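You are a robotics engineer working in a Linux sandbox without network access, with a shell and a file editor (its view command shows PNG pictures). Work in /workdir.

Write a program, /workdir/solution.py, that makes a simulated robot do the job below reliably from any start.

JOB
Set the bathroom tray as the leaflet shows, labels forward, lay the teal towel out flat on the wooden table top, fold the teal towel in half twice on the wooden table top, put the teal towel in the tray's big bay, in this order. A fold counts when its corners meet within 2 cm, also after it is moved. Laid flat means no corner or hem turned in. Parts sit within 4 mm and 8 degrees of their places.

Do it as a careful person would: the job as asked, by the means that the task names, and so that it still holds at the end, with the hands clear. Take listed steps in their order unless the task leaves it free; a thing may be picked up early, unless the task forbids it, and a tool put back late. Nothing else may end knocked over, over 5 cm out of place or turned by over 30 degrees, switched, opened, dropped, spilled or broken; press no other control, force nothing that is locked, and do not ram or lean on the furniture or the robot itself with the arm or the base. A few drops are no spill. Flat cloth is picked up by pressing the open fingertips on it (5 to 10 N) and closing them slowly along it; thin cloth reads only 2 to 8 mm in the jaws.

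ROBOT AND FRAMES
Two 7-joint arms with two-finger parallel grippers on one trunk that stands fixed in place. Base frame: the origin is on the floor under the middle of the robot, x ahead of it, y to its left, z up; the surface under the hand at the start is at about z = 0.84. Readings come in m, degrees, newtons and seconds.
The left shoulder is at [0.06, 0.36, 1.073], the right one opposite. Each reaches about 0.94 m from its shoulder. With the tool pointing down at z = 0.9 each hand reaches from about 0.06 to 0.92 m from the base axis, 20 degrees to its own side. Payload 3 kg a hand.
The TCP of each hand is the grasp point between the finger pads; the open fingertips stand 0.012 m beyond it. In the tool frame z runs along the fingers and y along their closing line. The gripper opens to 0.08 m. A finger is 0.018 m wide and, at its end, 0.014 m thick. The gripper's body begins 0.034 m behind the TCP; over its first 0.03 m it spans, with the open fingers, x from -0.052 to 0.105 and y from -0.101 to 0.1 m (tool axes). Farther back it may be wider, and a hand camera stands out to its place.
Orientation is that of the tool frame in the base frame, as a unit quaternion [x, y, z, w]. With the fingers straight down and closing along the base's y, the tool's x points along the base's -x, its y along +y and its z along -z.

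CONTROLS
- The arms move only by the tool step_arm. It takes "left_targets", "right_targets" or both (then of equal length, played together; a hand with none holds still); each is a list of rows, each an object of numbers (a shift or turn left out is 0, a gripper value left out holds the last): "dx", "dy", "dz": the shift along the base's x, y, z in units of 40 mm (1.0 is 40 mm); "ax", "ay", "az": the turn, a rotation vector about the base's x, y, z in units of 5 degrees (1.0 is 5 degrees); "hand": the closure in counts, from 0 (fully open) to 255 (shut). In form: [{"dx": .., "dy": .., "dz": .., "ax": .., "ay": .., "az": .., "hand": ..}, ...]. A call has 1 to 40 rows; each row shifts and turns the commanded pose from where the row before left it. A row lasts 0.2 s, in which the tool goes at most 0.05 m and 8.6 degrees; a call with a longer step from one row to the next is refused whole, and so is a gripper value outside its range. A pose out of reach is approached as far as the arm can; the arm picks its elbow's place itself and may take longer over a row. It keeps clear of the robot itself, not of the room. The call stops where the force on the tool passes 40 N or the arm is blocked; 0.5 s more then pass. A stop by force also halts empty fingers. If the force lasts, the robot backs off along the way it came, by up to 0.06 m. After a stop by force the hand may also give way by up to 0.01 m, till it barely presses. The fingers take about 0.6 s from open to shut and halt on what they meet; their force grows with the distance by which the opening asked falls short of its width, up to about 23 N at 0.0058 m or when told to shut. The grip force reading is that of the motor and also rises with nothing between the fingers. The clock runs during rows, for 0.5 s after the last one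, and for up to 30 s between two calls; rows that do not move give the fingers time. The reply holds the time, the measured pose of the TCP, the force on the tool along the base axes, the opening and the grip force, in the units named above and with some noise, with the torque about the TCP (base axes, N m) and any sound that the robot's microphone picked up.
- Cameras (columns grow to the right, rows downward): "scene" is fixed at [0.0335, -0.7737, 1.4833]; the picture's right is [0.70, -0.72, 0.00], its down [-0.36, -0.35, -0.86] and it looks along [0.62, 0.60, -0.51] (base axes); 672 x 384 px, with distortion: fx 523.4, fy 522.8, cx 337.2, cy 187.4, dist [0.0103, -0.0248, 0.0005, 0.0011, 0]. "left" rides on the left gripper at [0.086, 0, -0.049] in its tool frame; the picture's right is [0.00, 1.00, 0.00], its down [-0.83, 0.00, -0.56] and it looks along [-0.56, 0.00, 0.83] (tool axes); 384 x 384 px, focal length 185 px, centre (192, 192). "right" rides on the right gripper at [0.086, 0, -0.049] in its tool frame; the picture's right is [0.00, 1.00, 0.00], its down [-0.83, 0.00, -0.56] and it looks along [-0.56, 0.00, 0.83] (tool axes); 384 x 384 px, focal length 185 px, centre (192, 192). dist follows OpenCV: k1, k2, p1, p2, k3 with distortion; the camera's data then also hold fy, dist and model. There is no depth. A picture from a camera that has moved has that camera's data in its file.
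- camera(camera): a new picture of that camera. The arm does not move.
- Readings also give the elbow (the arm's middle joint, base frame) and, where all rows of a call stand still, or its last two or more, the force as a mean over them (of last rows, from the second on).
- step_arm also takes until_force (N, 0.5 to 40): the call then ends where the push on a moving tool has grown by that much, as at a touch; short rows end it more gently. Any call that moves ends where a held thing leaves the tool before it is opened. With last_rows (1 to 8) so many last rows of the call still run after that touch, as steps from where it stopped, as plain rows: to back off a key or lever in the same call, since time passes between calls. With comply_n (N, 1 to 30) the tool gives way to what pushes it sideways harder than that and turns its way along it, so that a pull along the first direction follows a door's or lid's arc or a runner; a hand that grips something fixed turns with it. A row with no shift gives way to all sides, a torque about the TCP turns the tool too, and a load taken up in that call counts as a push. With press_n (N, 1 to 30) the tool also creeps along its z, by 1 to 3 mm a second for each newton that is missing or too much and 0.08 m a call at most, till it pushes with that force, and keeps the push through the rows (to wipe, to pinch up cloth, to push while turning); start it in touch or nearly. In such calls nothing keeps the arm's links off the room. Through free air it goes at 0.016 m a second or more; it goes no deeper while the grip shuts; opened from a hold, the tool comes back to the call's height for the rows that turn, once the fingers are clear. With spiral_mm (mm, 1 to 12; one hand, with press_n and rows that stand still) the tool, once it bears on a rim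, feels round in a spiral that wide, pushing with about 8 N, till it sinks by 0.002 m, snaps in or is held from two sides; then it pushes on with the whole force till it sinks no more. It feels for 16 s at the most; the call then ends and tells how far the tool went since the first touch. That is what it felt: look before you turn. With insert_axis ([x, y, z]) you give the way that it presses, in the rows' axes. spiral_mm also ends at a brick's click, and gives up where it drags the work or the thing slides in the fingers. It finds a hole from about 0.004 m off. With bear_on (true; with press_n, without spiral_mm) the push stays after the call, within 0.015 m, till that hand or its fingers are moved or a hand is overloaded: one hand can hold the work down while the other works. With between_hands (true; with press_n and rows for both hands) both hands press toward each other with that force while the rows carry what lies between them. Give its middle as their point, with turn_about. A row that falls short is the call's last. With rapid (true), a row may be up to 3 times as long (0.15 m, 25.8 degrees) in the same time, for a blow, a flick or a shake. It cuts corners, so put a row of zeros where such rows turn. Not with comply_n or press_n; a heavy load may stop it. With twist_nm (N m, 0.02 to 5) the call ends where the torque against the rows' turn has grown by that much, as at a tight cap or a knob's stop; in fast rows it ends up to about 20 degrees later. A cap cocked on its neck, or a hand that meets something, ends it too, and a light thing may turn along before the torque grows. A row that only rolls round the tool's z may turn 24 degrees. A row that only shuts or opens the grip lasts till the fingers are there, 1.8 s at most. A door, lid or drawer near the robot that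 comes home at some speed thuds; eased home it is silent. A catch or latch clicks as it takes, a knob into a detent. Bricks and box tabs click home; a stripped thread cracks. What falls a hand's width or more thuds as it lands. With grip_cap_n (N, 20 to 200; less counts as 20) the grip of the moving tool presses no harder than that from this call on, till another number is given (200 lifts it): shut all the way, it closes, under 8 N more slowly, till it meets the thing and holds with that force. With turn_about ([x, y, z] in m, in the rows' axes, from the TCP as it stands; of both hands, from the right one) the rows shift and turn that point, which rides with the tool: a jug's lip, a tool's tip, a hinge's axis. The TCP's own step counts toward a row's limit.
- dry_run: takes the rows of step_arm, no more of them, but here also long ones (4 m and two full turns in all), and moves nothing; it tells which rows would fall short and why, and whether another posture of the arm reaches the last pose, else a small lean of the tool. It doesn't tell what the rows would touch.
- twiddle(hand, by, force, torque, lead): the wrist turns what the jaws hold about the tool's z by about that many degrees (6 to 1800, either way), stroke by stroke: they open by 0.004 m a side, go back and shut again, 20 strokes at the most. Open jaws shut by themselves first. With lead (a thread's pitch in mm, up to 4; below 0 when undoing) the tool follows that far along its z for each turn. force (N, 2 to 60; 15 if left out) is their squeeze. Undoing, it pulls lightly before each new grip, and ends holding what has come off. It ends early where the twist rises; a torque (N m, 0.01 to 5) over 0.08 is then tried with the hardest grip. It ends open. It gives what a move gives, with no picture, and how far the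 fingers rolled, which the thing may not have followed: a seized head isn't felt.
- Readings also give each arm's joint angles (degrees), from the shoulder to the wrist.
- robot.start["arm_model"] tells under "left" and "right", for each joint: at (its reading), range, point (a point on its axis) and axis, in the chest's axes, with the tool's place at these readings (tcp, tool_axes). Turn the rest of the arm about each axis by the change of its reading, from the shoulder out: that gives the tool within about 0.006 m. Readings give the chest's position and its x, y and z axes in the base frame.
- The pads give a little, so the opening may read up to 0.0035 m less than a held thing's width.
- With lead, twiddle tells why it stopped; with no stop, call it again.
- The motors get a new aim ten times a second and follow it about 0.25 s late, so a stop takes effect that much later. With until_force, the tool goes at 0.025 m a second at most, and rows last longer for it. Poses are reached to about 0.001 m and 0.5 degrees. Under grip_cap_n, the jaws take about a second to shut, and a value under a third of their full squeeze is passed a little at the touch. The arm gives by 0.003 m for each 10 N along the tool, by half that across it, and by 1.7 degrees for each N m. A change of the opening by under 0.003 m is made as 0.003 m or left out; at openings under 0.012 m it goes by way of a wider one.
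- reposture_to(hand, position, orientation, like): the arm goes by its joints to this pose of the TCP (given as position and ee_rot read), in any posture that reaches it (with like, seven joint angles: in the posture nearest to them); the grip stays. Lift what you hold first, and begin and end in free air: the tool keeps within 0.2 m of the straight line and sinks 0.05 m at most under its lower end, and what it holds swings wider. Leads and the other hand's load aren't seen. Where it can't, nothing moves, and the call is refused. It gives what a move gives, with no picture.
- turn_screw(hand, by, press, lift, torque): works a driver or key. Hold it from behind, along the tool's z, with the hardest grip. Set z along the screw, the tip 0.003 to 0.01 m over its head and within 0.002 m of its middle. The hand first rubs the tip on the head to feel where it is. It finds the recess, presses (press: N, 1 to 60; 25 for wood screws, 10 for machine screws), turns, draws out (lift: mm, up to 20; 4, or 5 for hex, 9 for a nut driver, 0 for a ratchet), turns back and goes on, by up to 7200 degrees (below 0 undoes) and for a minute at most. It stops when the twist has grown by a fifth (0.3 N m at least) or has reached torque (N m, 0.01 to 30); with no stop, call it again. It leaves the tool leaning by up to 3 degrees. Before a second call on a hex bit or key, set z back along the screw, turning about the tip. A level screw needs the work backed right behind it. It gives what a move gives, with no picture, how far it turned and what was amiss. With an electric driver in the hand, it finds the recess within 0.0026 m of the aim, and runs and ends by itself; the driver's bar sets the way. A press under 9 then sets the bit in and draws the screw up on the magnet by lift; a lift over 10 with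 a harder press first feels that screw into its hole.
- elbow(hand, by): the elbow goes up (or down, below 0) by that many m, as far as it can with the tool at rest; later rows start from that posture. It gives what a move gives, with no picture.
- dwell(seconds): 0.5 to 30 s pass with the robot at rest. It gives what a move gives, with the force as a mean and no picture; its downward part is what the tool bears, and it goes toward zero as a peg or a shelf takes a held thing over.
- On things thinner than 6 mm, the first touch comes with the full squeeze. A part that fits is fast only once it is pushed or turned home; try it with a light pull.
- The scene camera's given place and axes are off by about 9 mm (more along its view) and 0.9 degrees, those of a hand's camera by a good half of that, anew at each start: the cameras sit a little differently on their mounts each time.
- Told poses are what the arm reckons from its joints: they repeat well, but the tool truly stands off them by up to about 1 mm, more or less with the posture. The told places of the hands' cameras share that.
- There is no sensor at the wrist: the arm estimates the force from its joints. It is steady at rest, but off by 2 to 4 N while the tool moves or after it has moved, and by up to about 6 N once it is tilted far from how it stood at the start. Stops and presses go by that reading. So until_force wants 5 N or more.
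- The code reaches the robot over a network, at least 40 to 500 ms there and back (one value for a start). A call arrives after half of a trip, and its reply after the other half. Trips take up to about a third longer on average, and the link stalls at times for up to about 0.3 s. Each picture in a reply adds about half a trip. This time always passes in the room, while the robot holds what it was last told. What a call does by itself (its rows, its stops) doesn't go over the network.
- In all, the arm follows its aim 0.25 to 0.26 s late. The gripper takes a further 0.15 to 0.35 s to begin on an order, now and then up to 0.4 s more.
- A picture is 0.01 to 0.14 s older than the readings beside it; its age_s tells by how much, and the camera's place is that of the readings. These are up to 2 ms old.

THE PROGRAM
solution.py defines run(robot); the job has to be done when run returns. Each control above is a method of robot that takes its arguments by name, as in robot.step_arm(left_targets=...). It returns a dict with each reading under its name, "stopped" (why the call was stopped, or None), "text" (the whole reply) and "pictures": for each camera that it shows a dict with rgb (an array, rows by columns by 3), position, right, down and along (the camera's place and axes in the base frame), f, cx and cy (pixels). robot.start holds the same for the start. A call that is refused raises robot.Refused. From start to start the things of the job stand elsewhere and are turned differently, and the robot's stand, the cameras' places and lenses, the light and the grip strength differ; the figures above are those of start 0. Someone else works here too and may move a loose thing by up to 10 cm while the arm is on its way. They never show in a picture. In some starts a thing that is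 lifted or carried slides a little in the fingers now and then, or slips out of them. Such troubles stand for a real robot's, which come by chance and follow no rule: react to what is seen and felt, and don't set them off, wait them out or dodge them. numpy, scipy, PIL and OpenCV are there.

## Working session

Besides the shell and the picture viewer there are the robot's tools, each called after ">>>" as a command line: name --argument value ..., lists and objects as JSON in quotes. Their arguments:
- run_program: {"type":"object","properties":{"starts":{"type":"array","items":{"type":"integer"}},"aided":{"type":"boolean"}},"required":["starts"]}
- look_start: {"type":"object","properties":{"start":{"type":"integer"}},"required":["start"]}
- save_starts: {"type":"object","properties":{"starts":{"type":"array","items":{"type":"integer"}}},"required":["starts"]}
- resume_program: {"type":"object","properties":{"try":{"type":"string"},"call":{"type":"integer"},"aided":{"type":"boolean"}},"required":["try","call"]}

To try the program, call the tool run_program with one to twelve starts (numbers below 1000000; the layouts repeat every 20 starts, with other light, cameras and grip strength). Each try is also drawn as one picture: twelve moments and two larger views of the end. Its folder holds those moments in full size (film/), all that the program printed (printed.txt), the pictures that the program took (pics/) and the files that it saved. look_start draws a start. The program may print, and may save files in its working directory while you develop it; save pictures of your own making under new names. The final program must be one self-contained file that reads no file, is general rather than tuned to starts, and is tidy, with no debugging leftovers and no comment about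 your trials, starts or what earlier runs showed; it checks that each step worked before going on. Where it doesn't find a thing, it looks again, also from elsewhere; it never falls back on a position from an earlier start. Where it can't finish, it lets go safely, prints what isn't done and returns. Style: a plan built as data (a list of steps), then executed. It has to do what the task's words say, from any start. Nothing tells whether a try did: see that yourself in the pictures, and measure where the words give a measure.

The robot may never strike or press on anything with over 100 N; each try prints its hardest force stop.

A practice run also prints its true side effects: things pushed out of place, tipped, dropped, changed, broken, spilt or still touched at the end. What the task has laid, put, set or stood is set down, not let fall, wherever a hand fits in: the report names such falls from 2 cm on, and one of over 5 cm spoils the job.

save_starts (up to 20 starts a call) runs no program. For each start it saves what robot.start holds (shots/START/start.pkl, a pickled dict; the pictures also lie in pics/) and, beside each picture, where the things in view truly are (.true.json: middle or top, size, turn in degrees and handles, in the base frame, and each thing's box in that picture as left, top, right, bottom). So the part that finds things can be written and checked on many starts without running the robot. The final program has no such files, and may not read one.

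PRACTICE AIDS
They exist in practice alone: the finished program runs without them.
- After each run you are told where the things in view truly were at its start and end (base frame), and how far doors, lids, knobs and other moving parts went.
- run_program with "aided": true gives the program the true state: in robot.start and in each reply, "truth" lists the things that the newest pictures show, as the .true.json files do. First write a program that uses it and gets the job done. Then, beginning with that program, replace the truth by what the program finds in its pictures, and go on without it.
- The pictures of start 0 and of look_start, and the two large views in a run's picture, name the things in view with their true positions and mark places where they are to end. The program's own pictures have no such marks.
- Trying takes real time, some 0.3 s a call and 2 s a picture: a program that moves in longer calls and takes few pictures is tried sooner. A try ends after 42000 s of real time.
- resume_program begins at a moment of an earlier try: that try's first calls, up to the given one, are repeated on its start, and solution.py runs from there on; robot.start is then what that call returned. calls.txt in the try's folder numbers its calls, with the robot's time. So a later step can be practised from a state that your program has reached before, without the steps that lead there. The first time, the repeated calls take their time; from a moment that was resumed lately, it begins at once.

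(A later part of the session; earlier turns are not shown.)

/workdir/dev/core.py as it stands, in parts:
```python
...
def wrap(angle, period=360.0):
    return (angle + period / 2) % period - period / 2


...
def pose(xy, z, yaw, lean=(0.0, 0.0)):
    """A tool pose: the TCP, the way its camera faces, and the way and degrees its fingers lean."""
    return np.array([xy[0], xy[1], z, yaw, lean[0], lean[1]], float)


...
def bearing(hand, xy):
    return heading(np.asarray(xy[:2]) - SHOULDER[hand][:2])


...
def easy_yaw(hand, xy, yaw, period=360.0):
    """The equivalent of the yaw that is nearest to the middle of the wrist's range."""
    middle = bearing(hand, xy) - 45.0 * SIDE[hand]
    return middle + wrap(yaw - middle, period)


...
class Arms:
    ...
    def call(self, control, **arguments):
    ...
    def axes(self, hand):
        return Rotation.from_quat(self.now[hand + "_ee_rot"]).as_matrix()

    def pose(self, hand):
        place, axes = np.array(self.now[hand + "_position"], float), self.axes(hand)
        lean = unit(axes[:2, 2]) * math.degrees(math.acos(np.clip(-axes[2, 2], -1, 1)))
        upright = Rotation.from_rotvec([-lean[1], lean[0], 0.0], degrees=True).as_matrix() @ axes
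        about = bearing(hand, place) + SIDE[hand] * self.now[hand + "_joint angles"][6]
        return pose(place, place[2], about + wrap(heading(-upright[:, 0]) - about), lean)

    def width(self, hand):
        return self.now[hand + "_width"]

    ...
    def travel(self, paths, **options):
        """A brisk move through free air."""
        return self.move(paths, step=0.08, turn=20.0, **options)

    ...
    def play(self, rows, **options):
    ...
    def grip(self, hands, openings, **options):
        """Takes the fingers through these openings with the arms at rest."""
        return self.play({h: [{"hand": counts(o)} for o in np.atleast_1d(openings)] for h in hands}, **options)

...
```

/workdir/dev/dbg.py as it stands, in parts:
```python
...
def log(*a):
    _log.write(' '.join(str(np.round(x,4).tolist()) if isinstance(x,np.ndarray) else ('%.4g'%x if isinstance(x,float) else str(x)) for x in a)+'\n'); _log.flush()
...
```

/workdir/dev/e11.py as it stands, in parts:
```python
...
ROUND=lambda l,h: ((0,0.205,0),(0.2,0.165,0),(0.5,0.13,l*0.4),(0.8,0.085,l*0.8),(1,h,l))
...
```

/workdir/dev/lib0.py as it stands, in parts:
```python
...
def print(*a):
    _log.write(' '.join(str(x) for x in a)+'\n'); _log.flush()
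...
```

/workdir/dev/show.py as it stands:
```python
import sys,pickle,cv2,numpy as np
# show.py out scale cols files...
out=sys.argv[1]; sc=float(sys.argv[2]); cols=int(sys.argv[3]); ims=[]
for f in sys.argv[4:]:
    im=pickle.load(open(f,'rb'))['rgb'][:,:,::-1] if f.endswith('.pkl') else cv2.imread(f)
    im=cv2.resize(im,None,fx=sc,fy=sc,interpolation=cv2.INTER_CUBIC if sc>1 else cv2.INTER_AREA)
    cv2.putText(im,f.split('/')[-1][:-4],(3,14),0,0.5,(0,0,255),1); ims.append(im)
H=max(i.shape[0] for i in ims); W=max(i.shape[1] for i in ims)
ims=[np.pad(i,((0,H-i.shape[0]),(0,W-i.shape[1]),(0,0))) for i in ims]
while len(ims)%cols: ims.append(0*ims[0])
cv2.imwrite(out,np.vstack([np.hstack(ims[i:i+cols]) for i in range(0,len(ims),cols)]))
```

View /workdir/v/a.png

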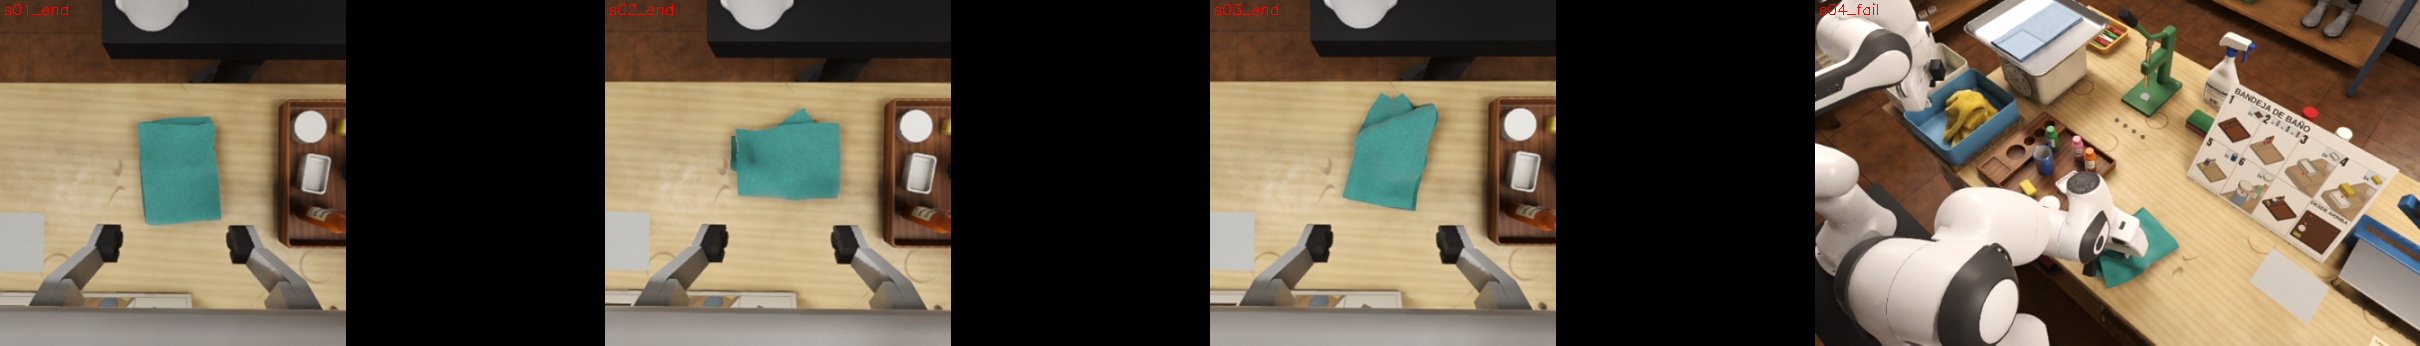

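```bash
cd /workdir
python3 - <<'E'
import pickle,json,cv2,numpy as np
for L in range(0,20,3):
    s=pickle.load(open(f'shots/{L}/start.pkl','rb'))
    print(L,{c:{k:(np.round(v,3).tolist() if k!='model' else v) for k,v in p.items() if k in('f','fy','cx','cy','dist','model')} for c,p in s['pictures'].items() if c!='scene'},s['pictures']['left']['rgb'].shape)
T={}
for L in (0,17,19):
  for c in ['scene','right','left']:
    for t in json.load(open(f'shots/{L}/pics/000_{c}.true.json'))['things']: T[t['name']]=t
for n,t in T.items():
    if any(k in n for k in('scale','tub','press','leaflet','spray','sponge')): print(n,t.get('centre'),t.get('size'),t.get('yaw'))
print(json.load(open('shots/0/pics/000_left.true.json')).keys())
ims=[]
for n in 'ace':
    p=pickle.load(open(f'runs/003_start0/{n}.pkl','rb')); print(n,np.round(p['position'],3),np.round(p['along'],2))
    X,Y=np.meshgrid(np.arange(0.72,0.39,-0.0004),np.arange(0.28,0.13,-0.0004),indexing='ij')
    v=np.dstack([X,Y,0*X+0.87])-p['position']; z=v@p['along']
    im=cv2.remap(p['rgb'][:,:,::-1],(p['cx']-.5+p['f']*(v@p['right'])/z).astype('f4'),(p['cy']-.5+p['f']*(v@p['down'])/z).astype('f4'),cv2.INTER_CUBIC)
    ims.append(np.clip(im*1.5,0,255).astype('u1'))
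cv2.imwrite('v/a.png',np.hstack(ims))
E
```

```text
0 {'right': {'f': 185.3, 'cx': 192.0, 'cy': 192.0}, 'left': {'f': 185.3, 'cx': 192.0, 'cy': 192.0}} (384, 384, 3)
3 {'right': {'f': 185.3, 'cx': 192.0, 'cy': 192.0}, 'left': {'f': 185.3, 'cx': 192.0, 'cy': 192.0}} (384, 384, 3)
6 {'right': {'f': 185.3, 'cx': 192.0, 'cy': 192.0}, 'left': {'f': 185.3, 'cx': 192.0, 'cy': 192.0}} (384, 384, 3)
9 {'right': {'f': 185.3, 'cx': 192.0, 'cy': 192.0}, 'left': {'f': 185.3, 'cx': 192.0, 'cy': 192.0}} (384, 384, 3)
12 {'right': {'f': 185.3, 'cx': 192.0, 'cy': 192.0}, 'left': {'f': 185.3, 'cx': 192.0, 'cy': 192.0}} (384, 384, 3)
15 {'right': {'f': 185.3, 'cx': 192.0, 'cy': 192.0}, 'left': {'f': 185.3, 'cx': 192.0, 'cy': 192.0}} (384, 384, 3)
18 {'right': {'f': 185.3, 'cx': 192.0, 'cy': 192.0}, 'left': {'f': 185.3, 'cx': 192.0, 'cy': 192.0}} (384, 384, 3)
stud press lever [0.906, 0.06, 1.162] None None
laundry scale pan [0.82, 0.38, 1.035] None None
press stud [0.83, 0.075, 0.842] [0.015, 0.015, 0.005] 90.0
stud press ram [0.955, 0.06, 0.986] None None
bathroom tray leaflet [0.895, -0.425, 0.973] [0.42, 0.193, 0.265] -90.0
small blue tub [0.509, 0.411, 0.894] [0.215, 0.262, 0.085] -90.0
dict_keys(['time_s', 'things'])
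a [0.575 0.122 1.238] [ 0. -0. -1.]
c [0.505 0.201 1.108] [ 0.  0. -1.]
e [0.402 0.06  0.996] [ 0.81  0.   -0.59]
```

View /workdir/v/a.png

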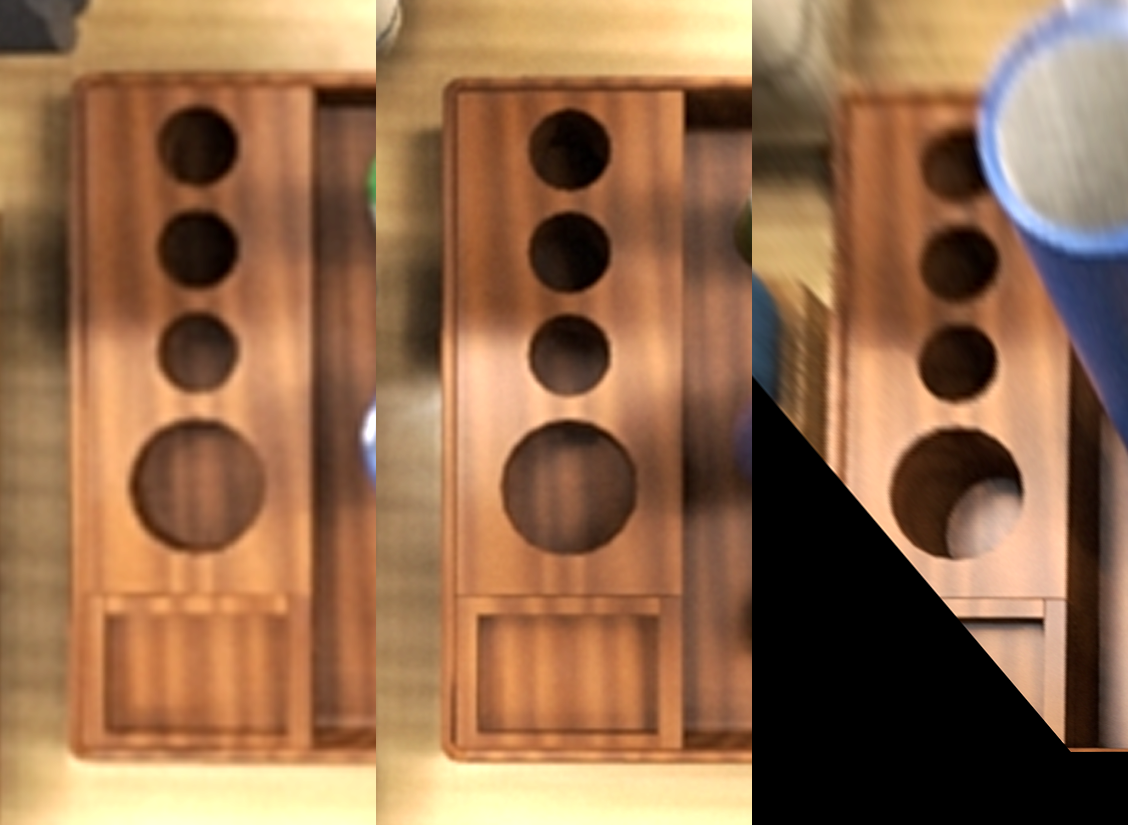

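```bash
cd /workdir; python3 - <<'E'
import pickle,cv2,numpy as np
a=pickle.load(open('runs/003_start0/e.pkl','rb'))['rgb'][:,:,::-1]; b=pickle.load(open('runs/003_start0/c.pkl','rb'))['rgb'][:,:,::-1]
cv2.imwrite('v/a.png',np.hstack([cv2.resize(a[40:300,60:340],None,fx=3,fy=3,interpolation=cv2.INTER_CUBIC),cv2.resize(b[90:350,0:200],None,fx=3,fy=3,interpolation=cv2.INTER_CUBIC)]))
E
```

```text
(no output)
```

View /workdir/v/a.png

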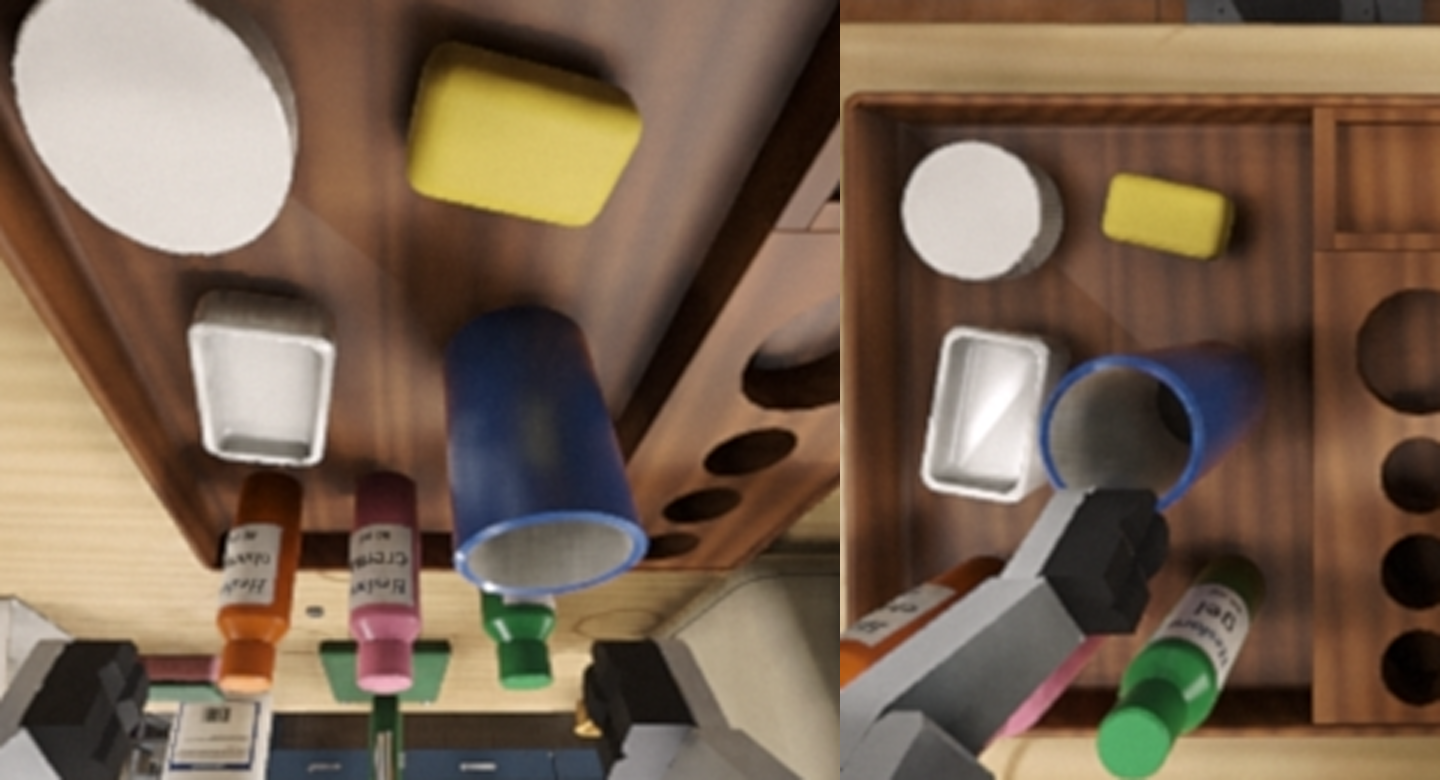

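```bash
cd /workdir
cat > dev/e12.py <<'E'
def keep(a,tag,h):
    p=a.call('camera',camera=h)['pictures'][h]
    pickle.dump(dict(p,hand=h,tcp=np.array(a.now[h+'_position']),axes=a.axes(h),width=a.width(h),truth=dict(TR)),open(tag+'.pkl','wb'))
def goto(a,P):
    a.travel(P); a.play({h:[{}] for h in P})
@guarded
def run(a):
    goto(a,{'left':pose([0.50,0.08],1.17,0,(-34,0)),'right':pose([0.45,-0.35],1.17,0,(-20,0))}); keep(a,'L0','left'); keep(a,'R0','right')
    T=np.array(TR['wooden bathroom tray']['centre'][:2])
    goto(a,{'left':pose(T+[-0.04,0.0],1.08,0)}); keep(a,'L1','left')
    goto(a,{'left':pose(T+[0.0,0.03],1.10,-110)}); keep(a,'L2','left')
    goto(a,{'left':pose(T+[0.04,-0.06],1.10,-190)}); keep(a,'L3','left')
    for i,n in enumerate(['body lotion refill','shower gel refill','shampoo refill']):
        t=TR[n]; y=easy_yaw('left',t['centre'],t['yaw']+90); b=bearing('left',t['centre']); y=np.clip(y,b-200,b+110)
        goto(a,{'left':pose(t['centre'],1.01,y)}); keep(a,'H%d'%i,'left')
    goto(a,{'left':pose(T+[0.03,0.098],1.0,0)}); keep(a,'H3','left')
    goto(a,{'left':pose([0.35,0.40],1.15,-30)})
    goto(a,{'right':pose(T+[-0.03,-0.05],1.10,20)}); keep(a,'R1','right')
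    goto(a,{'right':pose(T+[0.02,-0.08],1.10,130)}); keep(a,'R2','right')
    for i,n in enumerate(['china soap dish','lemon soap','tooth mug','mug cover']):
        t=TR[n]; y=45+wrap(t['yaw']-45,180)
        goto(a,{'right':pose(t['centre'],0.975 if i!=2 else 1.0,y)}); keep(a,'H%d'%(i+4),'right')
    goto(a,{'right':pose([0.5,-0.35],1.15,0,(-34,0))}); keep(a,'R3','right')
    if START==101:
        goto(a,{'left':pose([0.45,0.0],1.06,-90),'right':pose([0.45,-0.16],1.13,90,(0,56))}); keep(a,'S0','right'); log(a.pose('left'),a.pose('right'))
        a.grip(['left'],0.03); keep(a,'S1','right'); keep(a,'S1l','left')
        goto(a,{'right':pose([0.45,-0.22],1.13,90,(0,56))});goto(a,{'left':pose([0.45,0.0],1.06,0)}); keep(a,'S2','right'); log(a.pose('left'),a.pose('right'))
E
cat dev/core.py dev/dbg.py dev/e12.py > solution.py; for s in 101 187; do python3 dev/mock.py $s | tail -3; done
```

```text
mock ok, sim time 35Traceback (most recent call last):
  File "/workdir/dev/mock.py", line 26, in <module>
    m=Mock(); runpy.run_path('/workdir/solution.py')['run'](m); print('mock ok, sim time %.0f'%m.d['time'])
              ~~~~~~~~~~~~~~~~~~~~~~~~~~~~~~~~~~~~~~~~~~~~~^^^
  File "/workdir/solution.py", line 202, in run
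    try: f(a)
         ~^^^
  File "/workdir/solution.py", line 216, in run
    T=np.array(TR['wooden bathroom tray']['centre'][:2])
               ~~^^^^^^^^^^^^^^^^^^^^^^^^
KeyError: 'wooden bathroom tray'
```

>>> run_program --starts '[101,123,166,187,209,230,251,273]' --aided true

```text
start 101: the program ran to its end; ended at 72 s after 59 calls; force stops 0; side effects: scale was pushed out of place; face towel was pushed out of place; picture: runs/017_start101/film.png
truly, at the start (base frame, m): shampoo refill middle [0.514, -0.16, 0.888], turned 31.0 degrees; shower gel refill middle [0.523, 0.019, 0.894], turned 11.0 degrees; body lotion refill middle [0.541, -0.073, 0.894], turned 133.0 degrees; tooth mug middle [0.456, 0.024, 0.887], turned 69.0 degrees; china soap dish middle [0.455, -0.082, 0.856], turned -10.0 degrees; lemon soap middle [0.367, -0.005, 0.856], turned -102.0 degrees; mug cover middle [0.365, -0.09, 0.854], turned -90.0 degrees; teal towel middle [0.461, -0.387, 0.86], its own corners [[0.541, -0.298, 0.843], [0.467, -0.372, 0.843], [0.289, -0.352, 0.843], [0.469, -0.549, 0.843]], 35% lying open; wooden table top top [0.695, -0.4, 0.84], turned -90.0 degrees; tray's big bay top [0.455, -0.036, 0.846], turned -90.0 degrees; stud press lever middle [0.806, -0.04, 1.162], turned to -0.0 degrees (shut 0.0, open 38.0); wooden bathroom tray middle [0.455, 0.01, 0.855], turned -90.0 degrees; stud press ram middle [0.855, -0.04, 0.986], slid to -0.0 (shut 0.0, open 0.046); press stud middle [0.73, -0.025, 0.842], turned 90.0 degrees; press stud middle [0.73, -0.06, 0.842], turned 90.0 degrees; face towel middle [0.72, 0.28, 1.039], its own corners [[0.852, 0.214, 1.037], [0.851, 0.219, 1.042], [0.59, 0.22, 1.043], [0.591, 0.216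, 1.037]], 52% lying open
truly, at the end (base frame, m): shampoo refill middle [0.514, -0.16, 0.888], turned 31.0 degrees; shower gel refill middle [0.523, 0.019, 0.894], turned 11.0 degrees; body lotion refill middle [0.541, -0.073, 0.894], turned 133.0 degrees; tooth mug middle [0.456, 0.024, 0.887], turned 69.0 degrees; china soap dish middle [0.455, -0.082, 0.856], turned -10.0 degrees; lemon soap middle [0.367, -0.005, 0.856], turned -102.0 degrees; mug cover middle [0.365, -0.09, 0.854], turned -90.0 degrees; teal towel middle [0.461, -0.387, 0.86], its own corners [[0.541, -0.298, 0.843], [0.467, -0.372, 0.843], [0.289, -0.352, 0.843], [0.469, -0.549, 0.843]], 35% lying open; wooden table top top [0.695, -0.4, 0.84], turned -90.0 degrees; tray's big bay top [0.455, -0.036, 0.846], turned -90.0 degrees; wooden bathroom tray middle [0.455, 0.01, 0.855], turned -90.0 degrees; yellow t-shirt middle [0.418, 0.307, 0.89], its own corners (two of the hem, then the upper outer ends) [[0.41, 0.387, 0.858], [0.421, 0.315, 0.857], [0.32, 0.258, 0.857], [0.494, 0.362, 0.857]], the middle of its top edge [0.394, 0.22, 0.864], 20% lying open; press stud middle [0.73, -0.025, 0.842], turned 90.0 degrees; press stud middle [0.73, -0.06, 0.842], turned 90.0 degrees; small blue tub middle [0.409, 0.311, 0.894], turned -90.0 degrees; press stud middle [0.73, -0.095, 0.842], turned 90.0 degrees
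truly, parts that move: stud press lever turns from 0 (shut) to 38 (open) degrees: -0 at the start, -0 to -0 on the way, -0 at the end; stud press ram slides from 0 (shut) to 46 (open) mm: -0 at the start, -0 to -0 on the way, -0 at the end; laundry scale pan slides from 0 (shut) to 30 (open) mm: 0.3 at the start, 0.2 to 0.4 on the way, 0.3 at the end

start 123: the program ran to its end; ended at 48 s after 48 calls; force stops 0; side effects: scale was pushed out of place; face towel was pushed out of place; picture: runs/017_start123/film.png
truly, at the start (base frame, m): shampoo refill middle [0.532, -0.163, 0.888], turned 2.0 degrees; shower gel refill middle [0.561, 0.02, 0.894], turned 81.0 degrees; body lotion refill middle [0.59, -0.038, 0.894], turned -70.0 degrees; tooth mug middle [0.5, 0.01, 0.887], turned -90.0 degrees; china soap dish middle [0.505, -0.082, 0.856], turned -10.0 degrees; lemon soap middle [0.417, -0.005, 0.856], turned -102.0 degrees; mug cover middle [0.401, -0.095, 0.854], turned 75.0 degrees; teal towel middle [0.511, -0.387, 0.86], its own corners [[0.591, -0.298, 0.843], [0.517, -0.372, 0.843], [0.339, -0.352, 0.843], [0.519, -0.549, 0.843]], 35% lying open; wooden table top top [0.745, -0.4, 0.84], turned -90.0 degrees; tray's big bay top [0.505, -0.036, 0.846], turned -90.0 degrees; stud press lever middle [0.856, -0.04, 1.162], turned to -0.0 degrees (shut 0.0, open 38.0); wooden bathroom tray middle [0.505, 0.01, 0.855], turned -90.0 degrees; stud press ram middle [0.905, -0.04, 0.986], slid to -0.0 (shut 0.0, open 0.046); face towel middle [0.77, 0.28, 1.039], its own corners [[0.902, 0.214, 1.037], [0.901, 0.219, 1.042], [0.64, 0.22, 1.043], [0.641, 0.216, 1.037]], 52% lying open; laundry scale pan middle [0.77, 0.28,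 1.035], slid to 0.0003 (shut 0.0, open 0.03); press stud middle [0.78, -0.025, 0.842], turned 90.0 degrees
truly, at the end (base frame, m): shampoo refill middle [0.532, -0.163, 0.888], turned 2.0 degrees; shower gel refill middle [0.561, 0.02, 0.894], turned 81.0 degrees; body lotion refill middle [0.59, -0.038, 0.894], turned -70.0 degrees; tooth mug middle [0.5, 0.01, 0.887], turned -90.0 degrees; china soap dish middle [0.505, -0.082, 0.856], turned -10.0 degrees; lemon soap middle [0.417, -0.005, 0.856], turned -102.0 degrees; mug cover middle [0.401, -0.095, 0.854], turned 75.0 degrees; teal towel middle [0.511, -0.387, 0.86], its own corners [[0.591, -0.298, 0.843], [0.517, -0.372, 0.843], [0.339, -0.352, 0.843], [0.519, -0.549, 0.843]], 35% lying open; wooden table top top [0.745, -0.4, 0.84], turned -90.0 degrees; tray's big bay top [0.505, -0.036, 0.846], turned -90.0 degrees; yellow t-shirt middle [0.468, 0.307, 0.89], its own corners (two of the hem, then the upper outer ends) [[0.46, 0.387, 0.858], [0.471, 0.316, 0.857], [0.37, 0.258, 0.857], [0.544, 0.362, 0.857]], the middle of its top edge [0.444, 0.22, 0.864], 20% lying open; small blue tub middle [0.459, 0.311, 0.894], turned -90.0 degrees; face towel middle [0.737, 0.319, 1.039], its own corners [[0.82, 0.196, 1.037], [0.822, 0.201, 1.042], [0.595, 0.331, 1.043], [0.594, 0.327, 1.037]], 52% lying open; laundry scale pan middle [0.739, 0.32, 1.035], slid to 0.0003 (shut 0.0, open 0.03); bathroom tray leaflet middle [0.845, -0.525, 0.973], turned -90.0 degrees
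truly, parts that move: stud press lever turns from 0 (shut) to 38 (open) degrees: -0 at the start, -0 to -0 on the way, -0 at the end; stud press ram slides from 0 (shut) to 46 (open) mm: -0 at the start, -0 to -0 on the way, -0 at the end; laundry scale pan slides from 0 (shut) to 30 (open) mm: 0.3 at the start, 0.3 to 0.3 on the way, 0.3 at the end

start 166: the program ran to its end; ended at 56 s after 48 calls; force stops 0; side effects: none; picture: runs/017_start166/film.png
truly, at the start (base frame, m): shampoo refill middle [0.59, -0.045, 0.894], turned -60.0 degrees; shower gel refill middle [0.564, 0.034, 0.894], turned -147.0 degrees; body lotion refill middle [0.518, -0.113, 0.888], turned 24.0 degrees; tooth mug middle [0.458, 0.045, 0.887], turned 81.0 degrees; china soap dish middle [0.505, -0.032, 0.856], turned -10.0 degrees; lemon soap middle [0.418, -0.149, 0.85], turned 125.0 degrees; mug cover middle [0.415, -0.04, 0.854], turned -90.0 degrees; teal towel middle [0.511, -0.337, 0.86], its own corners [[0.591, -0.248, 0.843], [0.517, -0.322, 0.843], [0.339, -0.302, 0.843], [0.519, -0.499, 0.843]], 35% lying open; wooden table top top [0.745, -0.35, 0.84], turned -90.0 degrees; tray's big bay top [0.505, 0.014, 0.846], turned -90.0 degrees; wooden bathroom tray middle [0.505, 0.06, 0.855], turned -90.0 degrees; film sleeve middle [0.65, -0.65, 0.84], its own corners [[0.71, -0.73, 0.84], [0.71, -0.57, 0.84], [0.59, -0.57, 0.84], [0.59, -0.73, 0.84]], 100% lying open; stud press lever middle [0.856, 0.01, 1.162], turned to -0.0 degrees (shut 0.0, open 38.0); bathroom tray leaflet middle [0.845, -0.475, 0.973], turned -90.0 degrees; yellow t-shirt middle [0.468, 0.357, 0.89], its own corners (two of the hem, then the upper outer ends) [[0.46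, 0.437, 0.858], [0.471, 0.365, 0.857], [0.37, 0.308, 0.857], [0.544, 0.412, 0.857]], the middle of its top edge [0.444, 0.269, 0.864], 20% lying open; face towel middle [0.77, 0.33, 1.039], its own corners [[0.902, 0.263, 1.037], [0.901, 0.268, 1.042], [0.64, 0.27, 1.043], [0.641, 0.266, 1.037]], 52% lying open
truly, at the end (base frame, m): shampoo refill middle [0.59, -0.045, 0.894], turned -60.0 degrees; shower gel refill middle [0.564, 0.034, 0.894], turned -147.0 degrees; body lotion refill middle [0.518, -0.113, 0.888], turned 24.0 degrees; tooth mug middle [0.458, 0.045, 0.887], turned 81.0 degrees; china soap dish middle [0.505, -0.032, 0.856], turned -10.0 degrees; lemon soap middle [0.418, -0.149, 0.85], turned 125.0 degrees; mug cover middle [0.415, -0.04, 0.854], turned -90.0 degrees; teal towel middle [0.511, -0.337, 0.86], its own corners [[0.591, -0.248, 0.843], [0.517, -0.322, 0.843], [0.339, -0.302, 0.843], [0.519, -0.499, 0.843]], 35% lying open; wooden table top top [0.745, -0.35, 0.84], turned -90.0 degrees; tray's big bay top [0.505, 0.014, 0.846], turned -90.0 degrees; yellow t-shirt middle [0.468, 0.357, 0.89], its own corners (two of the hem, then the upper outer ends) [[0.46, 0.437, 0.858], [0.471, 0.365, 0.857], [0.37, 0.308, 0.857], [0.544, 0.412, 0.857]], the middle of its top edge [0.444, 0.269, 0.864], 20% lying open; small blue tub middle [0.459, 0.361, 0.894], turned -90.0 degrees; small cream tub middle [0.472, 0.551, 0.902], turned -90.0 degrees; bathroom tray leaflet middle [0.845, -0.475, 0.973], turned -90.0 degrees; face towel middle [0.77, 0.33, 1.039], its own corners [[0.902, 0.263, 1.037], [0.901, 0.268, 1.042], [0.64, 0.27, 1.043], [0.641, 0.266, 1.037]], 52% lying open; laundry scale pan middle [0.77, 0.33, 1.035], slid to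 0.0003 (shut 0.0, open 0.03)
truly, parts that move: stud press lever turns from 0 (shut) to 38 (open) degrees: -0 at the start, -0 to -0 on the way, -0 at the end; laundry scale pan slides from 0 (shut) to 30 (open) mm: 0.3 at the start, 0.3 to 0.3 on the way, 0.3 at the end; stud press ram slides from 0 (shut) to 46 (open) mm: -0 at the start, -0 to -0 on the way, -0 at the end

start 187: the program ran to its end; ended at 50 s after 48 calls; force stops 0; side effects: none; picture: runs/017_start187/film.png
truly, at the start (base frame, m): shampoo refill middle [0.629, -0.134, 0.894], turned -60.0 degrees; shower gel refill middle [0.645, -0.051, 0.894], turned 66.0 degrees; body lotion refill middle [0.516, -0.208, 0.888], turned -154.0 degrees; tooth mug middle [0.55, -0.04, 0.887], turned -90.0 degrees; china soap dish middle [0.555, -0.132, 0.856], turned -10.0 degrees; lemon soap middle [0.467, -0.055, 0.856], turned -102.0 degrees; mug cover middle [0.465, -0.14, 0.854], turned -90.0 degrees; teal towel middle [0.561, -0.437, 0.86], its own corners [[0.641, -0.348, 0.843], [0.567, -0.422, 0.843], [0.389, -0.402, 0.843], [0.569, -0.599, 0.843]], 35% lying open; wooden table top top [0.795, -0.45, 0.84], turned -90.0 degrees; tray's big bay top [0.555, -0.086, 0.846], turned -90.0 degrees; wooden bathroom tray middle [0.555, -0.04, 0.855], turned -90.0 degrees; stud press lever middle [0.906, -0.09, 1.162], turned to -0.0 degrees (shut 0.0, open 38.0); yellow t-shirt middle [0.518, 0.257, 0.89], its own corners (two of the hem, then the upper outer ends) [[0.51, 0.337, 0.858], [0.521, 0.266, 0.857], [0.42, 0.208, 0.857], [0.594, 0.312, 0.857]], the middle of its top edge [0.494, 0.17, 0.864], 20% lying open; small blue tub middle [0.509, 0.261, 0.894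], turned -90.0 degrees; face towel middle [0.82, 0.23, 1.039], its own corners [[0.952, 0.164, 1.037], [0.951, 0.169, 1.042], [0.69, 0.17, 1.043], [0.691, 0.166, 1.037]], 52% lying open; laundry scale pan middle [0.82, 0.23, 1.035], slid to 0.0003 (shut 0.0, open 0.03)
truly, at the end (base frame, m): shampoo refill middle [0.629, -0.134, 0.894], turned -60.0 degrees; shower gel refill middle [0.645, -0.051, 0.894], turned 66.0 degrees; body lotion refill middle [0.516, -0.208, 0.888], turned -154.0 degrees; tooth mug middle [0.55, -0.04, 0.887], turned -90.0 degrees; china soap dish middle [0.555, -0.132, 0.856], turned -10.0 degrees; lemon soap middle [0.467, -0.055, 0.856], turned -102.0 degrees; mug cover middle [0.465, -0.14, 0.854], turned -90.0 degrees; teal towel middle [0.561, -0.437, 0.86], its own corners [[0.641, -0.348, 0.843], [0.567, -0.422, 0.843], [0.389, -0.402, 0.843], [0.569, -0.599, 0.843]], 35% lying open; wooden table top top [0.795, -0.45, 0.84], turned -90.0 degrees; tray's big bay top [0.555, -0.086, 0.846], turned -90.0 degrees; small cream tub middle [0.522, 0.451, 0.902], turned -90.0 degrees; yellow t-shirt middle [0.518, 0.257, 0.89], its own corners (two of the hem, then the upper outer ends) [[0.51, 0.337, 0.858], [0.521, 0.266, 0.857], [0.42, 0.208, 0.857], [0.594, 0.312, 0.857]], the middle of its top edge [0.494, 0.17, 0.864], 20% lying open; small blue tub middle [0.509, 0.261, 0.894], turned -90.0 degrees
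truly, parts that move: stud press lever turns from 0 (shut) to 38 (open) degrees: -0 at the start, -0 to -0 on the way, -0 at the end; laundry scale pan slides from 0 (shut) to 30 (open) mm: 0.3 at the start, 0.3 to 0.3 on the way, 0.3 at the end

start 209: the program ran to its end; ended at 48 s after 48 calls; force stops 0; side effects: none; picture: runs/017_start209/film.png
truly, at the start (base frame, m): shampoo refill middle [0.64, -0.005, 0.894], turned 19.0 degrees; shower gel refill middle [0.596, 0.069, 0.894], turned -143.0 degrees; body lotion refill middle [0.632, -0.109, 0.888], turned -169.0 degrees; tooth mug middle [0.497, 0.069, 0.887], turned -76.0 degrees; china soap dish middle [0.555, -0.032, 0.856], turned -10.0 degrees; lemon soap middle [0.444, -0.14, 0.85], turned -18.0 degrees; mug cover middle [0.465, -0.04, 0.854], turned -90.0 degrees; teal towel middle [0.561, -0.337, 0.86], its own corners [[0.641, -0.248, 0.843], [0.567, -0.322, 0.843], [0.389, -0.302, 0.843], [0.569, -0.499, 0.843]], 35% lying open; wooden table top top [0.795, -0.35, 0.84], turned -90.0 degrees; tray's big bay top [0.555, 0.014, 0.846], turned -90.0 degrees; stud press lever middle [0.906, 0.01, 1.162], turned to -0.0 degrees (shut 0.0, open 38.0); wooden bathroom tray middle [0.555, 0.06, 0.855], turned -90.0 degrees; press stud middle [0.83, -0.01, 0.842], turned 90.0 degrees; press stud middle [0.83, -0.045, 0.842], turned 90.0 degrees; stud press ram middle [0.955, 0.01, 0.986], slid to -0.0 (shut 0.0, open 0.046); face towel middle [0.82, 0.33, 1.039], its own corners [[0.952, 0.263, 1.037], [0.951, 0.268, 1.042], [0.69, 0.27, 1.043], [0.691, 0.266, 1.037]], 52% lying open
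truly, at the end (base frame, m): shampoo refill middle [0.64, -0.005, 0.894], turned 19.0 degrees; shower gel refill middle [0.596, 0.069, 0.894], turned -143.0 degrees; body lotion refill middle [0.632, -0.109, 0.888], turned -169.0 degrees; tooth mug middle [0.497, 0.069, 0.887], turned -76.0 degrees; china soap dish middle [0.555, -0.032, 0.856], turned -10.0 degrees; lemon soap middle [0.444, -0.14, 0.85], turned -18.0 degrees; mug cover middle [0.465, -0.04, 0.854], turned -90.0 degrees; teal towel middle [0.561, -0.337, 0.86], its own corners [[0.641, -0.248, 0.843], [0.567, -0.322, 0.843], [0.389, -0.302, 0.843], [0.569, -0.499, 0.843]], 35% lying open; wooden table top top [0.795, -0.35, 0.84], turned -90.0 degrees; tray's big bay top [0.555, 0.014, 0.846], turned -90.0 degrees; yellow t-shirt middle [0.518, 0.357, 0.89], its own corners (two of the hem, then the upper outer ends) [[0.51, 0.437, 0.858], [0.521, 0.365, 0.857], [0.42, 0.308, 0.857], [0.594, 0.412, 0.857]], the middle of its top edge [0.494, 0.269, 0.864], 20% lying open; small blue tub middle [0.509, 0.361, 0.894], turned -90.0 degrees
truly, parts that move: stud press lever turns from 0 (shut) to 38 (open) degrees: -0 at the start, -0 to -0 on the way, -0 at the end; stud press ram slides from 0 (shut) to 46 (open) mm: -0 at the start, -0 to -0 on the way, -0 at the end; laundry scale pan slides from 0 (shut) to 30 (open) mm: 0.3 at the start, 0.3 to 0.5 on the way, 0.5 at the end

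start 230: the program ran to its end; ended at 47 s after 48 calls; force stops 0; side effects: none; picture: runs/017_start230/film.png
truly, at the start (base frame, m): shampoo refill middle [0.49, -0.007, 0.888], turned 51.0 degrees; shower gel refill middle [0.591, 0.19, 0.894], turned -13.0 degrees; body lotion refill middle [0.583, 0.044, 0.894], turned 118.0 degrees; tooth mug middle [0.515, 0.175, 0.887], turned -179.0 degrees; china soap dish middle [0.505, 0.068, 0.856], turned -10.0 degrees; lemon soap middle [0.409, -0.043, 0.85], turned -155.0 degrees; mug cover middle [0.415, 0.06, 0.854], turned -90.0 degrees; teal towel middle [0.511, -0.237, 0.86], its own corners [[0.591, -0.148, 0.843], [0.517, -0.222, 0.843], [0.339, -0.202, 0.843], [0.519, -0.399, 0.843]], 35% lying open; wooden table top top [0.745, -0.25, 0.84], turned -90.0 degrees; tray's big bay top [0.505, 0.114, 0.846], turned -90.0 degrees; wooden bathroom tray middle [0.505, 0.16, 0.855], turned -90.0 degrees; film sleeve middle [0.65, -0.55, 0.84], its own corners [[0.71, -0.63, 0.84], [0.71, -0.47, 0.84], [0.59, -0.47, 0.84], [0.59, -0.63, 0.84]], 100% lying open; yellow t-shirt middle [0.468, 0.457, 0.89], its own corners (two of the hem, then the upper outer ends) [[0.46, 0.537, 0.858], [0.471, 0.466, 0.857], [0.37, 0.408, 0.857], [0.544, 0.512, 0.857]], the middle of its top edge [0.444, 0.37, 0.864], 20% lying open; press stud middle [0.78, 0.055, 0.842], turned 90.0 degrees; press stud middle [0.78, 0.09, 0.842], turned 90.0 degrees
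truly, at the end (base frame, m): shampoo refill middle [0.49, -0.007, 0.888], turned 51.0 degrees; shower gel refill middle [0.591, 0.19, 0.894], turned -13.0 degrees; body lotion refill middle [0.583, 0.044, 0.894], turned 118.0 degrees; tooth mug middle [0.515, 0.175, 0.887], turned -179.0 degrees; china soap dish middle [0.505, 0.068, 0.856], turned -10.0 degrees; lemon soap middle [0.409, -0.043, 0.85], turned -155.0 degrees; mug cover middle [0.415, 0.06, 0.854], turned -90.0 degrees; teal towel middle [0.511, -0.237, 0.86], its own corners [[0.591, -0.148, 0.843], [0.517, -0.222, 0.843], [0.339, -0.202, 0.843], [0.519, -0.399, 0.843]], 35% lying open; wooden table top top [0.745, -0.25, 0.84], turned -90.0 degrees; tray's big bay top [0.505, 0.114, 0.846], turned -90.0 degrees; yellow t-shirt middle [0.468, 0.457, 0.89], its own corners (two of the hem, then the upper outer ends) [[0.46, 0.537, 0.858], [0.471, 0.466, 0.857], [0.37, 0.408, 0.857], [0.544, 0.512, 0.857]], the middle of its top edge [0.444, 0.37, 0.864], 20% lying open; small blue tub middle [0.459, 0.461, 0.894], turned -90.0 degrees; small cream tub middle [0.472, 0.651, 0.902], turned -90.0 degrees; wooden bathroom tray middle [0.505, 0.16, 0.855], turned -90.0 degrees; film sleeve middle [0.65, -0.55, 0.84], its own corners [[0.71, -0.63, 0.84], [0.71, -0.47, 0.84], [0.59, -0.47, 0.84], [0.59, -0.63, 0.84]], 100% lying open; bathroom tray leaflet middle [0.845, -0.375, 0.973], turned -90.0 degrees
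truly, parts that move: laundry scale pan slides from 0 (shut) to 30 (open) mm: 0.3 at the start, 0.3 to 0.3 on the way, 0.3 at the end

start 251: the program ran to its end; ended at 48 s after 48 calls; force stops 0; side effects: none; picture: runs/017_start251/film.png
truly, at the start (base frame, m): shampoo refill middle [0.59, -0.095, 0.894], turned -60.0 degrees; shower gel refill middle [0.558, -0.161, 0.888], turned 135.0 degrees; body lotion refill middle [0.579, 0.028, 0.894], turned -69.0 degrees; tooth mug middle [0.491, 0.019, 0.887], turned 145.0 degrees; china soap dish middle [0.505, -0.082, 0.856], turned -10.0 degrees; lemon soap middle [0.414, -0.048, 0.856], turned -123.0 degrees; mug cover middle [0.401, -0.181, 0.848], turned -86.0 degrees; teal towel middle [0.511, -0.387, 0.86], its own corners [[0.591, -0.298, 0.843], [0.517, -0.372, 0.843], [0.339, -0.352, 0.843], [0.519, -0.549, 0.843]], 35% lying open; wooden table top top [0.745, -0.4, 0.84], turned -90.0 degrees; tray's big bay top [0.505, -0.036, 0.846], turned -90.0 degrees; stud press lever middle [0.856, -0.04, 1.162], turned to -0.0 degrees (shut 0.0, open 38.0); wooden bathroom tray middle [0.505, 0.01, 0.855], turned -90.0 degrees; stud press ram middle [0.905, -0.04, 0.986], slid to -0.0 (shut 0.0, open 0.046); face towel middle [0.77, 0.28, 1.039], its own corners [[0.902, 0.214, 1.037], [0.901, 0.219, 1.042], [0.64, 0.22, 1.043], [0.641, 0.216, 1.037]], 52% lying open; laundry scale pan middle [0.77, 0.28, 1.035], slid to 0.0003 (shut 0.0, open 0.03); film sleeve middle [0.65, -0.7, 0.84], its own corners [[0.71, -0.78, 0.84], [0.71, -0.62, 0.84], [0.59, -0.62, 0.84], [0.59, -0.78, 0.84]], 100% lying open
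truly, at the end (base frame, m): shampoo refill middle [0.59, -0.095, 0.894], turned -60.0 degrees; shower gel refill middle [0.558, -0.161, 0.888], turned 135.0 degrees; body lotion refill middle [0.579, 0.028, 0.894], turned -69.0 degrees; tooth mug middle [0.491, 0.019, 0.887], turned 145.0 degrees; china soap dish middle [0.505, -0.082, 0.856], turned -10.0 degrees; lemon soap middle [0.414, -0.048, 0.856], turned -123.0 degrees; mug cover middle [0.401, -0.181, 0.848], turned -86.0 degrees; teal towel middle [0.511, -0.387, 0.86], its own corners [[0.591, -0.298, 0.843], [0.517, -0.372, 0.843], [0.339, -0.352, 0.843], [0.519, -0.549, 0.843]], 35% lying open; wooden table top top [0.745, -0.4, 0.84], turned -90.0 degrees; tray's big bay top [0.505, -0.036, 0.846], turned -90.0 degrees; yellow t-shirt middle [0.468, 0.307, 0.89], its own corners (two of the hem, then the upper outer ends) [[0.46, 0.387, 0.858], [0.471, 0.316, 0.857], [0.37, 0.258, 0.857], [0.544, 0.362, 0.857]], the middle of its top edge [0.444, 0.22, 0.864], 20% lying open; small blue tub middle [0.459, 0.311, 0.894], turned -90.0 degrees; bathroom tray leaflet middle [0.845, -0.525, 0.973], turned -90.0 degrees
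truly, parts that move: stud press lever turns from 0 (shut) to 38 (open) degrees: -0 at the start, -0 to -0 on the way, -0 at the end; stud press ram slides from 0 (shut) to 46 (open) mm: -0 at the start, -0 to -0 on the way, -0 at the end; laundry scale pan slides from 0 (shut) to 30 (open) mm: 0.3 at the start, 0.3 to 0.3 on the way, 0.3 at the end

start 273: the program ran to its end; ended at 46 s after 48 calls; force stops 0; side effects: none; picture: runs/017_start273/film.png
truly, at the start (base frame, m): shampoo refill middle [0.556, -0.111, 0.888], turned -138.0 degrees; shower gel refill middle [0.59, 0.07, 0.894], turned -125.0 degrees; body lotion refill middle [0.59, 0.012, 0.894], turned -70.0 degrees; tooth mug middle [0.484, 0.075, 0.887], turned -172.0 degrees; china soap dish middle [0.47, -0.036, 0.856], turned 173.0 degrees; lemon soap middle [0.399, 0.001, 0.856], turned -88.0 degrees; mug cover middle [0.392, -0.146, 0.848], turned 15.0 degrees; teal towel middle [0.511, -0.337, 0.86], its own corners [[0.591, -0.248, 0.843], [0.517, -0.322, 0.843], [0.339, -0.302, 0.843], [0.519, -0.499, 0.843]], 35% lying open; wooden table top top [0.745, -0.35, 0.84], turned -90.0 degrees; tray's big bay top [0.505, 0.014, 0.846], turned -90.0 degrees; wooden bathroom tray middle [0.505, 0.06, 0.855], turned -90.0 degrees; stud press lever middle [0.856, 0.01, 1.162], turned to -0.0 degrees (shut 0.0, open 38.0); press stud middle [0.78, -0.08, 0.842], turned 90.0 degrees; yellow t-shirt middle [0.468, 0.357, 0.89], its own corners (two of the hem, then the upper outer ends) [[0.46, 0.437, 0.858], [0.471, 0.366, 0.857], [0.37, 0.308, 0.857], [0.544, 0.412, 0.857]], the middle of its top edge [0.444, 0.27, 0.864], 20% lying open; stud press ram middle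 [0.905, 0.01, 0.986], slid to -0.0 (shut 0.0, open 0.046); face towel middle [0.77, 0.33, 1.039], its own corners [[0.902, 0.264, 1.037], [0.901, 0.269, 1.042], [0.64, 0.27, 1.043], [0.641, 0.266, 1.037]], 52% lying open
truly, at the end (base frame, m): shampoo refill middle [0.556, -0.111, 0.888], turned -138.0 degrees; shower gel refill middle [0.59, 0.07, 0.894], turned -125.0 degrees; body lotion refill middle [0.59, 0.012, 0.894], turned -70.0 degrees; tooth mug middle [0.484, 0.075, 0.887], turned -172.0 degrees; china soap dish middle [0.47, -0.036, 0.856], turned 173.0 degrees; lemon soap middle [0.399, 0.001, 0.856], turned -88.0 degrees; mug cover middle [0.392, -0.146, 0.848], turned 15.0 degrees; teal towel middle [0.511, -0.337, 0.86], its own corners [[0.591, -0.248, 0.843], [0.517, -0.322, 0.843], [0.339, -0.302, 0.843], [0.519, -0.499, 0.843]], 35% lying open; wooden table top top [0.745, -0.35, 0.84], turned -90.0 degrees; tray's big bay top [0.505, 0.014, 0.846], turned -90.0 degrees; yellow t-shirt middle [0.468, 0.357, 0.89], its own corners (two of the hem, then the upper outer ends) [[0.46, 0.437, 0.858], [0.471, 0.366, 0.857], [0.37, 0.308, 0.857], [0.544, 0.412, 0.857]], the middle of its top edge [0.444, 0.27, 0.864], 20% lying open; small blue tub middle [0.459, 0.361, 0.894], turned -90.0 degrees; small cream tub middle [0.472, 0.551, 0.902], turned -90.0 degrees; bathroom tray leaflet middle [0.845, -0.475, 0.973], turned -90.0 degrees; face towel middle [0.77, 0.33, 1.039], its own corners [[0.902, 0.264, 1.037], [0.901, 0.269, 1.042], [0.64, 0.27, 1.043], [0.641, 0.266, 1.037]], 52% lying open; laundry scale pan middle [0.77, 0.33, 1.035], slid to 0.0003 (shut 0.0, open 0.03)
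truly, parts that move: stud press lever turns from 0 (shut) to 38 (open) degrees: -0 at the start, -0 to -0 on the way, -0 at the end; stud press ram slides from 0 (shut) to 46 (open) mm: -0 at the start, -0 to -0 on the way, -0 at the end; laundry scale pan slides from 0 (shut) to 30 (open) mm: 0.3 at the start, 0.3 to 0.3 on the way, 0.3 at the end
```

```bash
cd /workdir; grep -H . runs/017*/log.txt | cut -c1-220; python3 dev/show.py v/a.png 0.62 8 $(for t in L0 L2 H1 H4; do ls runs/017*/$t.pkl; done)
```

```text
runs/017_start101/log.txt:[0.4498, 0.0006, 1.0596, -90.1621, 0.0809, -0.0812] [0.45, -0.1604, 1.1308, 90.0, 0.2529, 55.8829]
runs/017_start101/log.txt:[0.4502, -0.0001, 1.0601, -0.2292, 0.2287, -0.2296] [0.4496, -0.2201, 1.1289, 90.2757, -0.3885, 56.2822]
```

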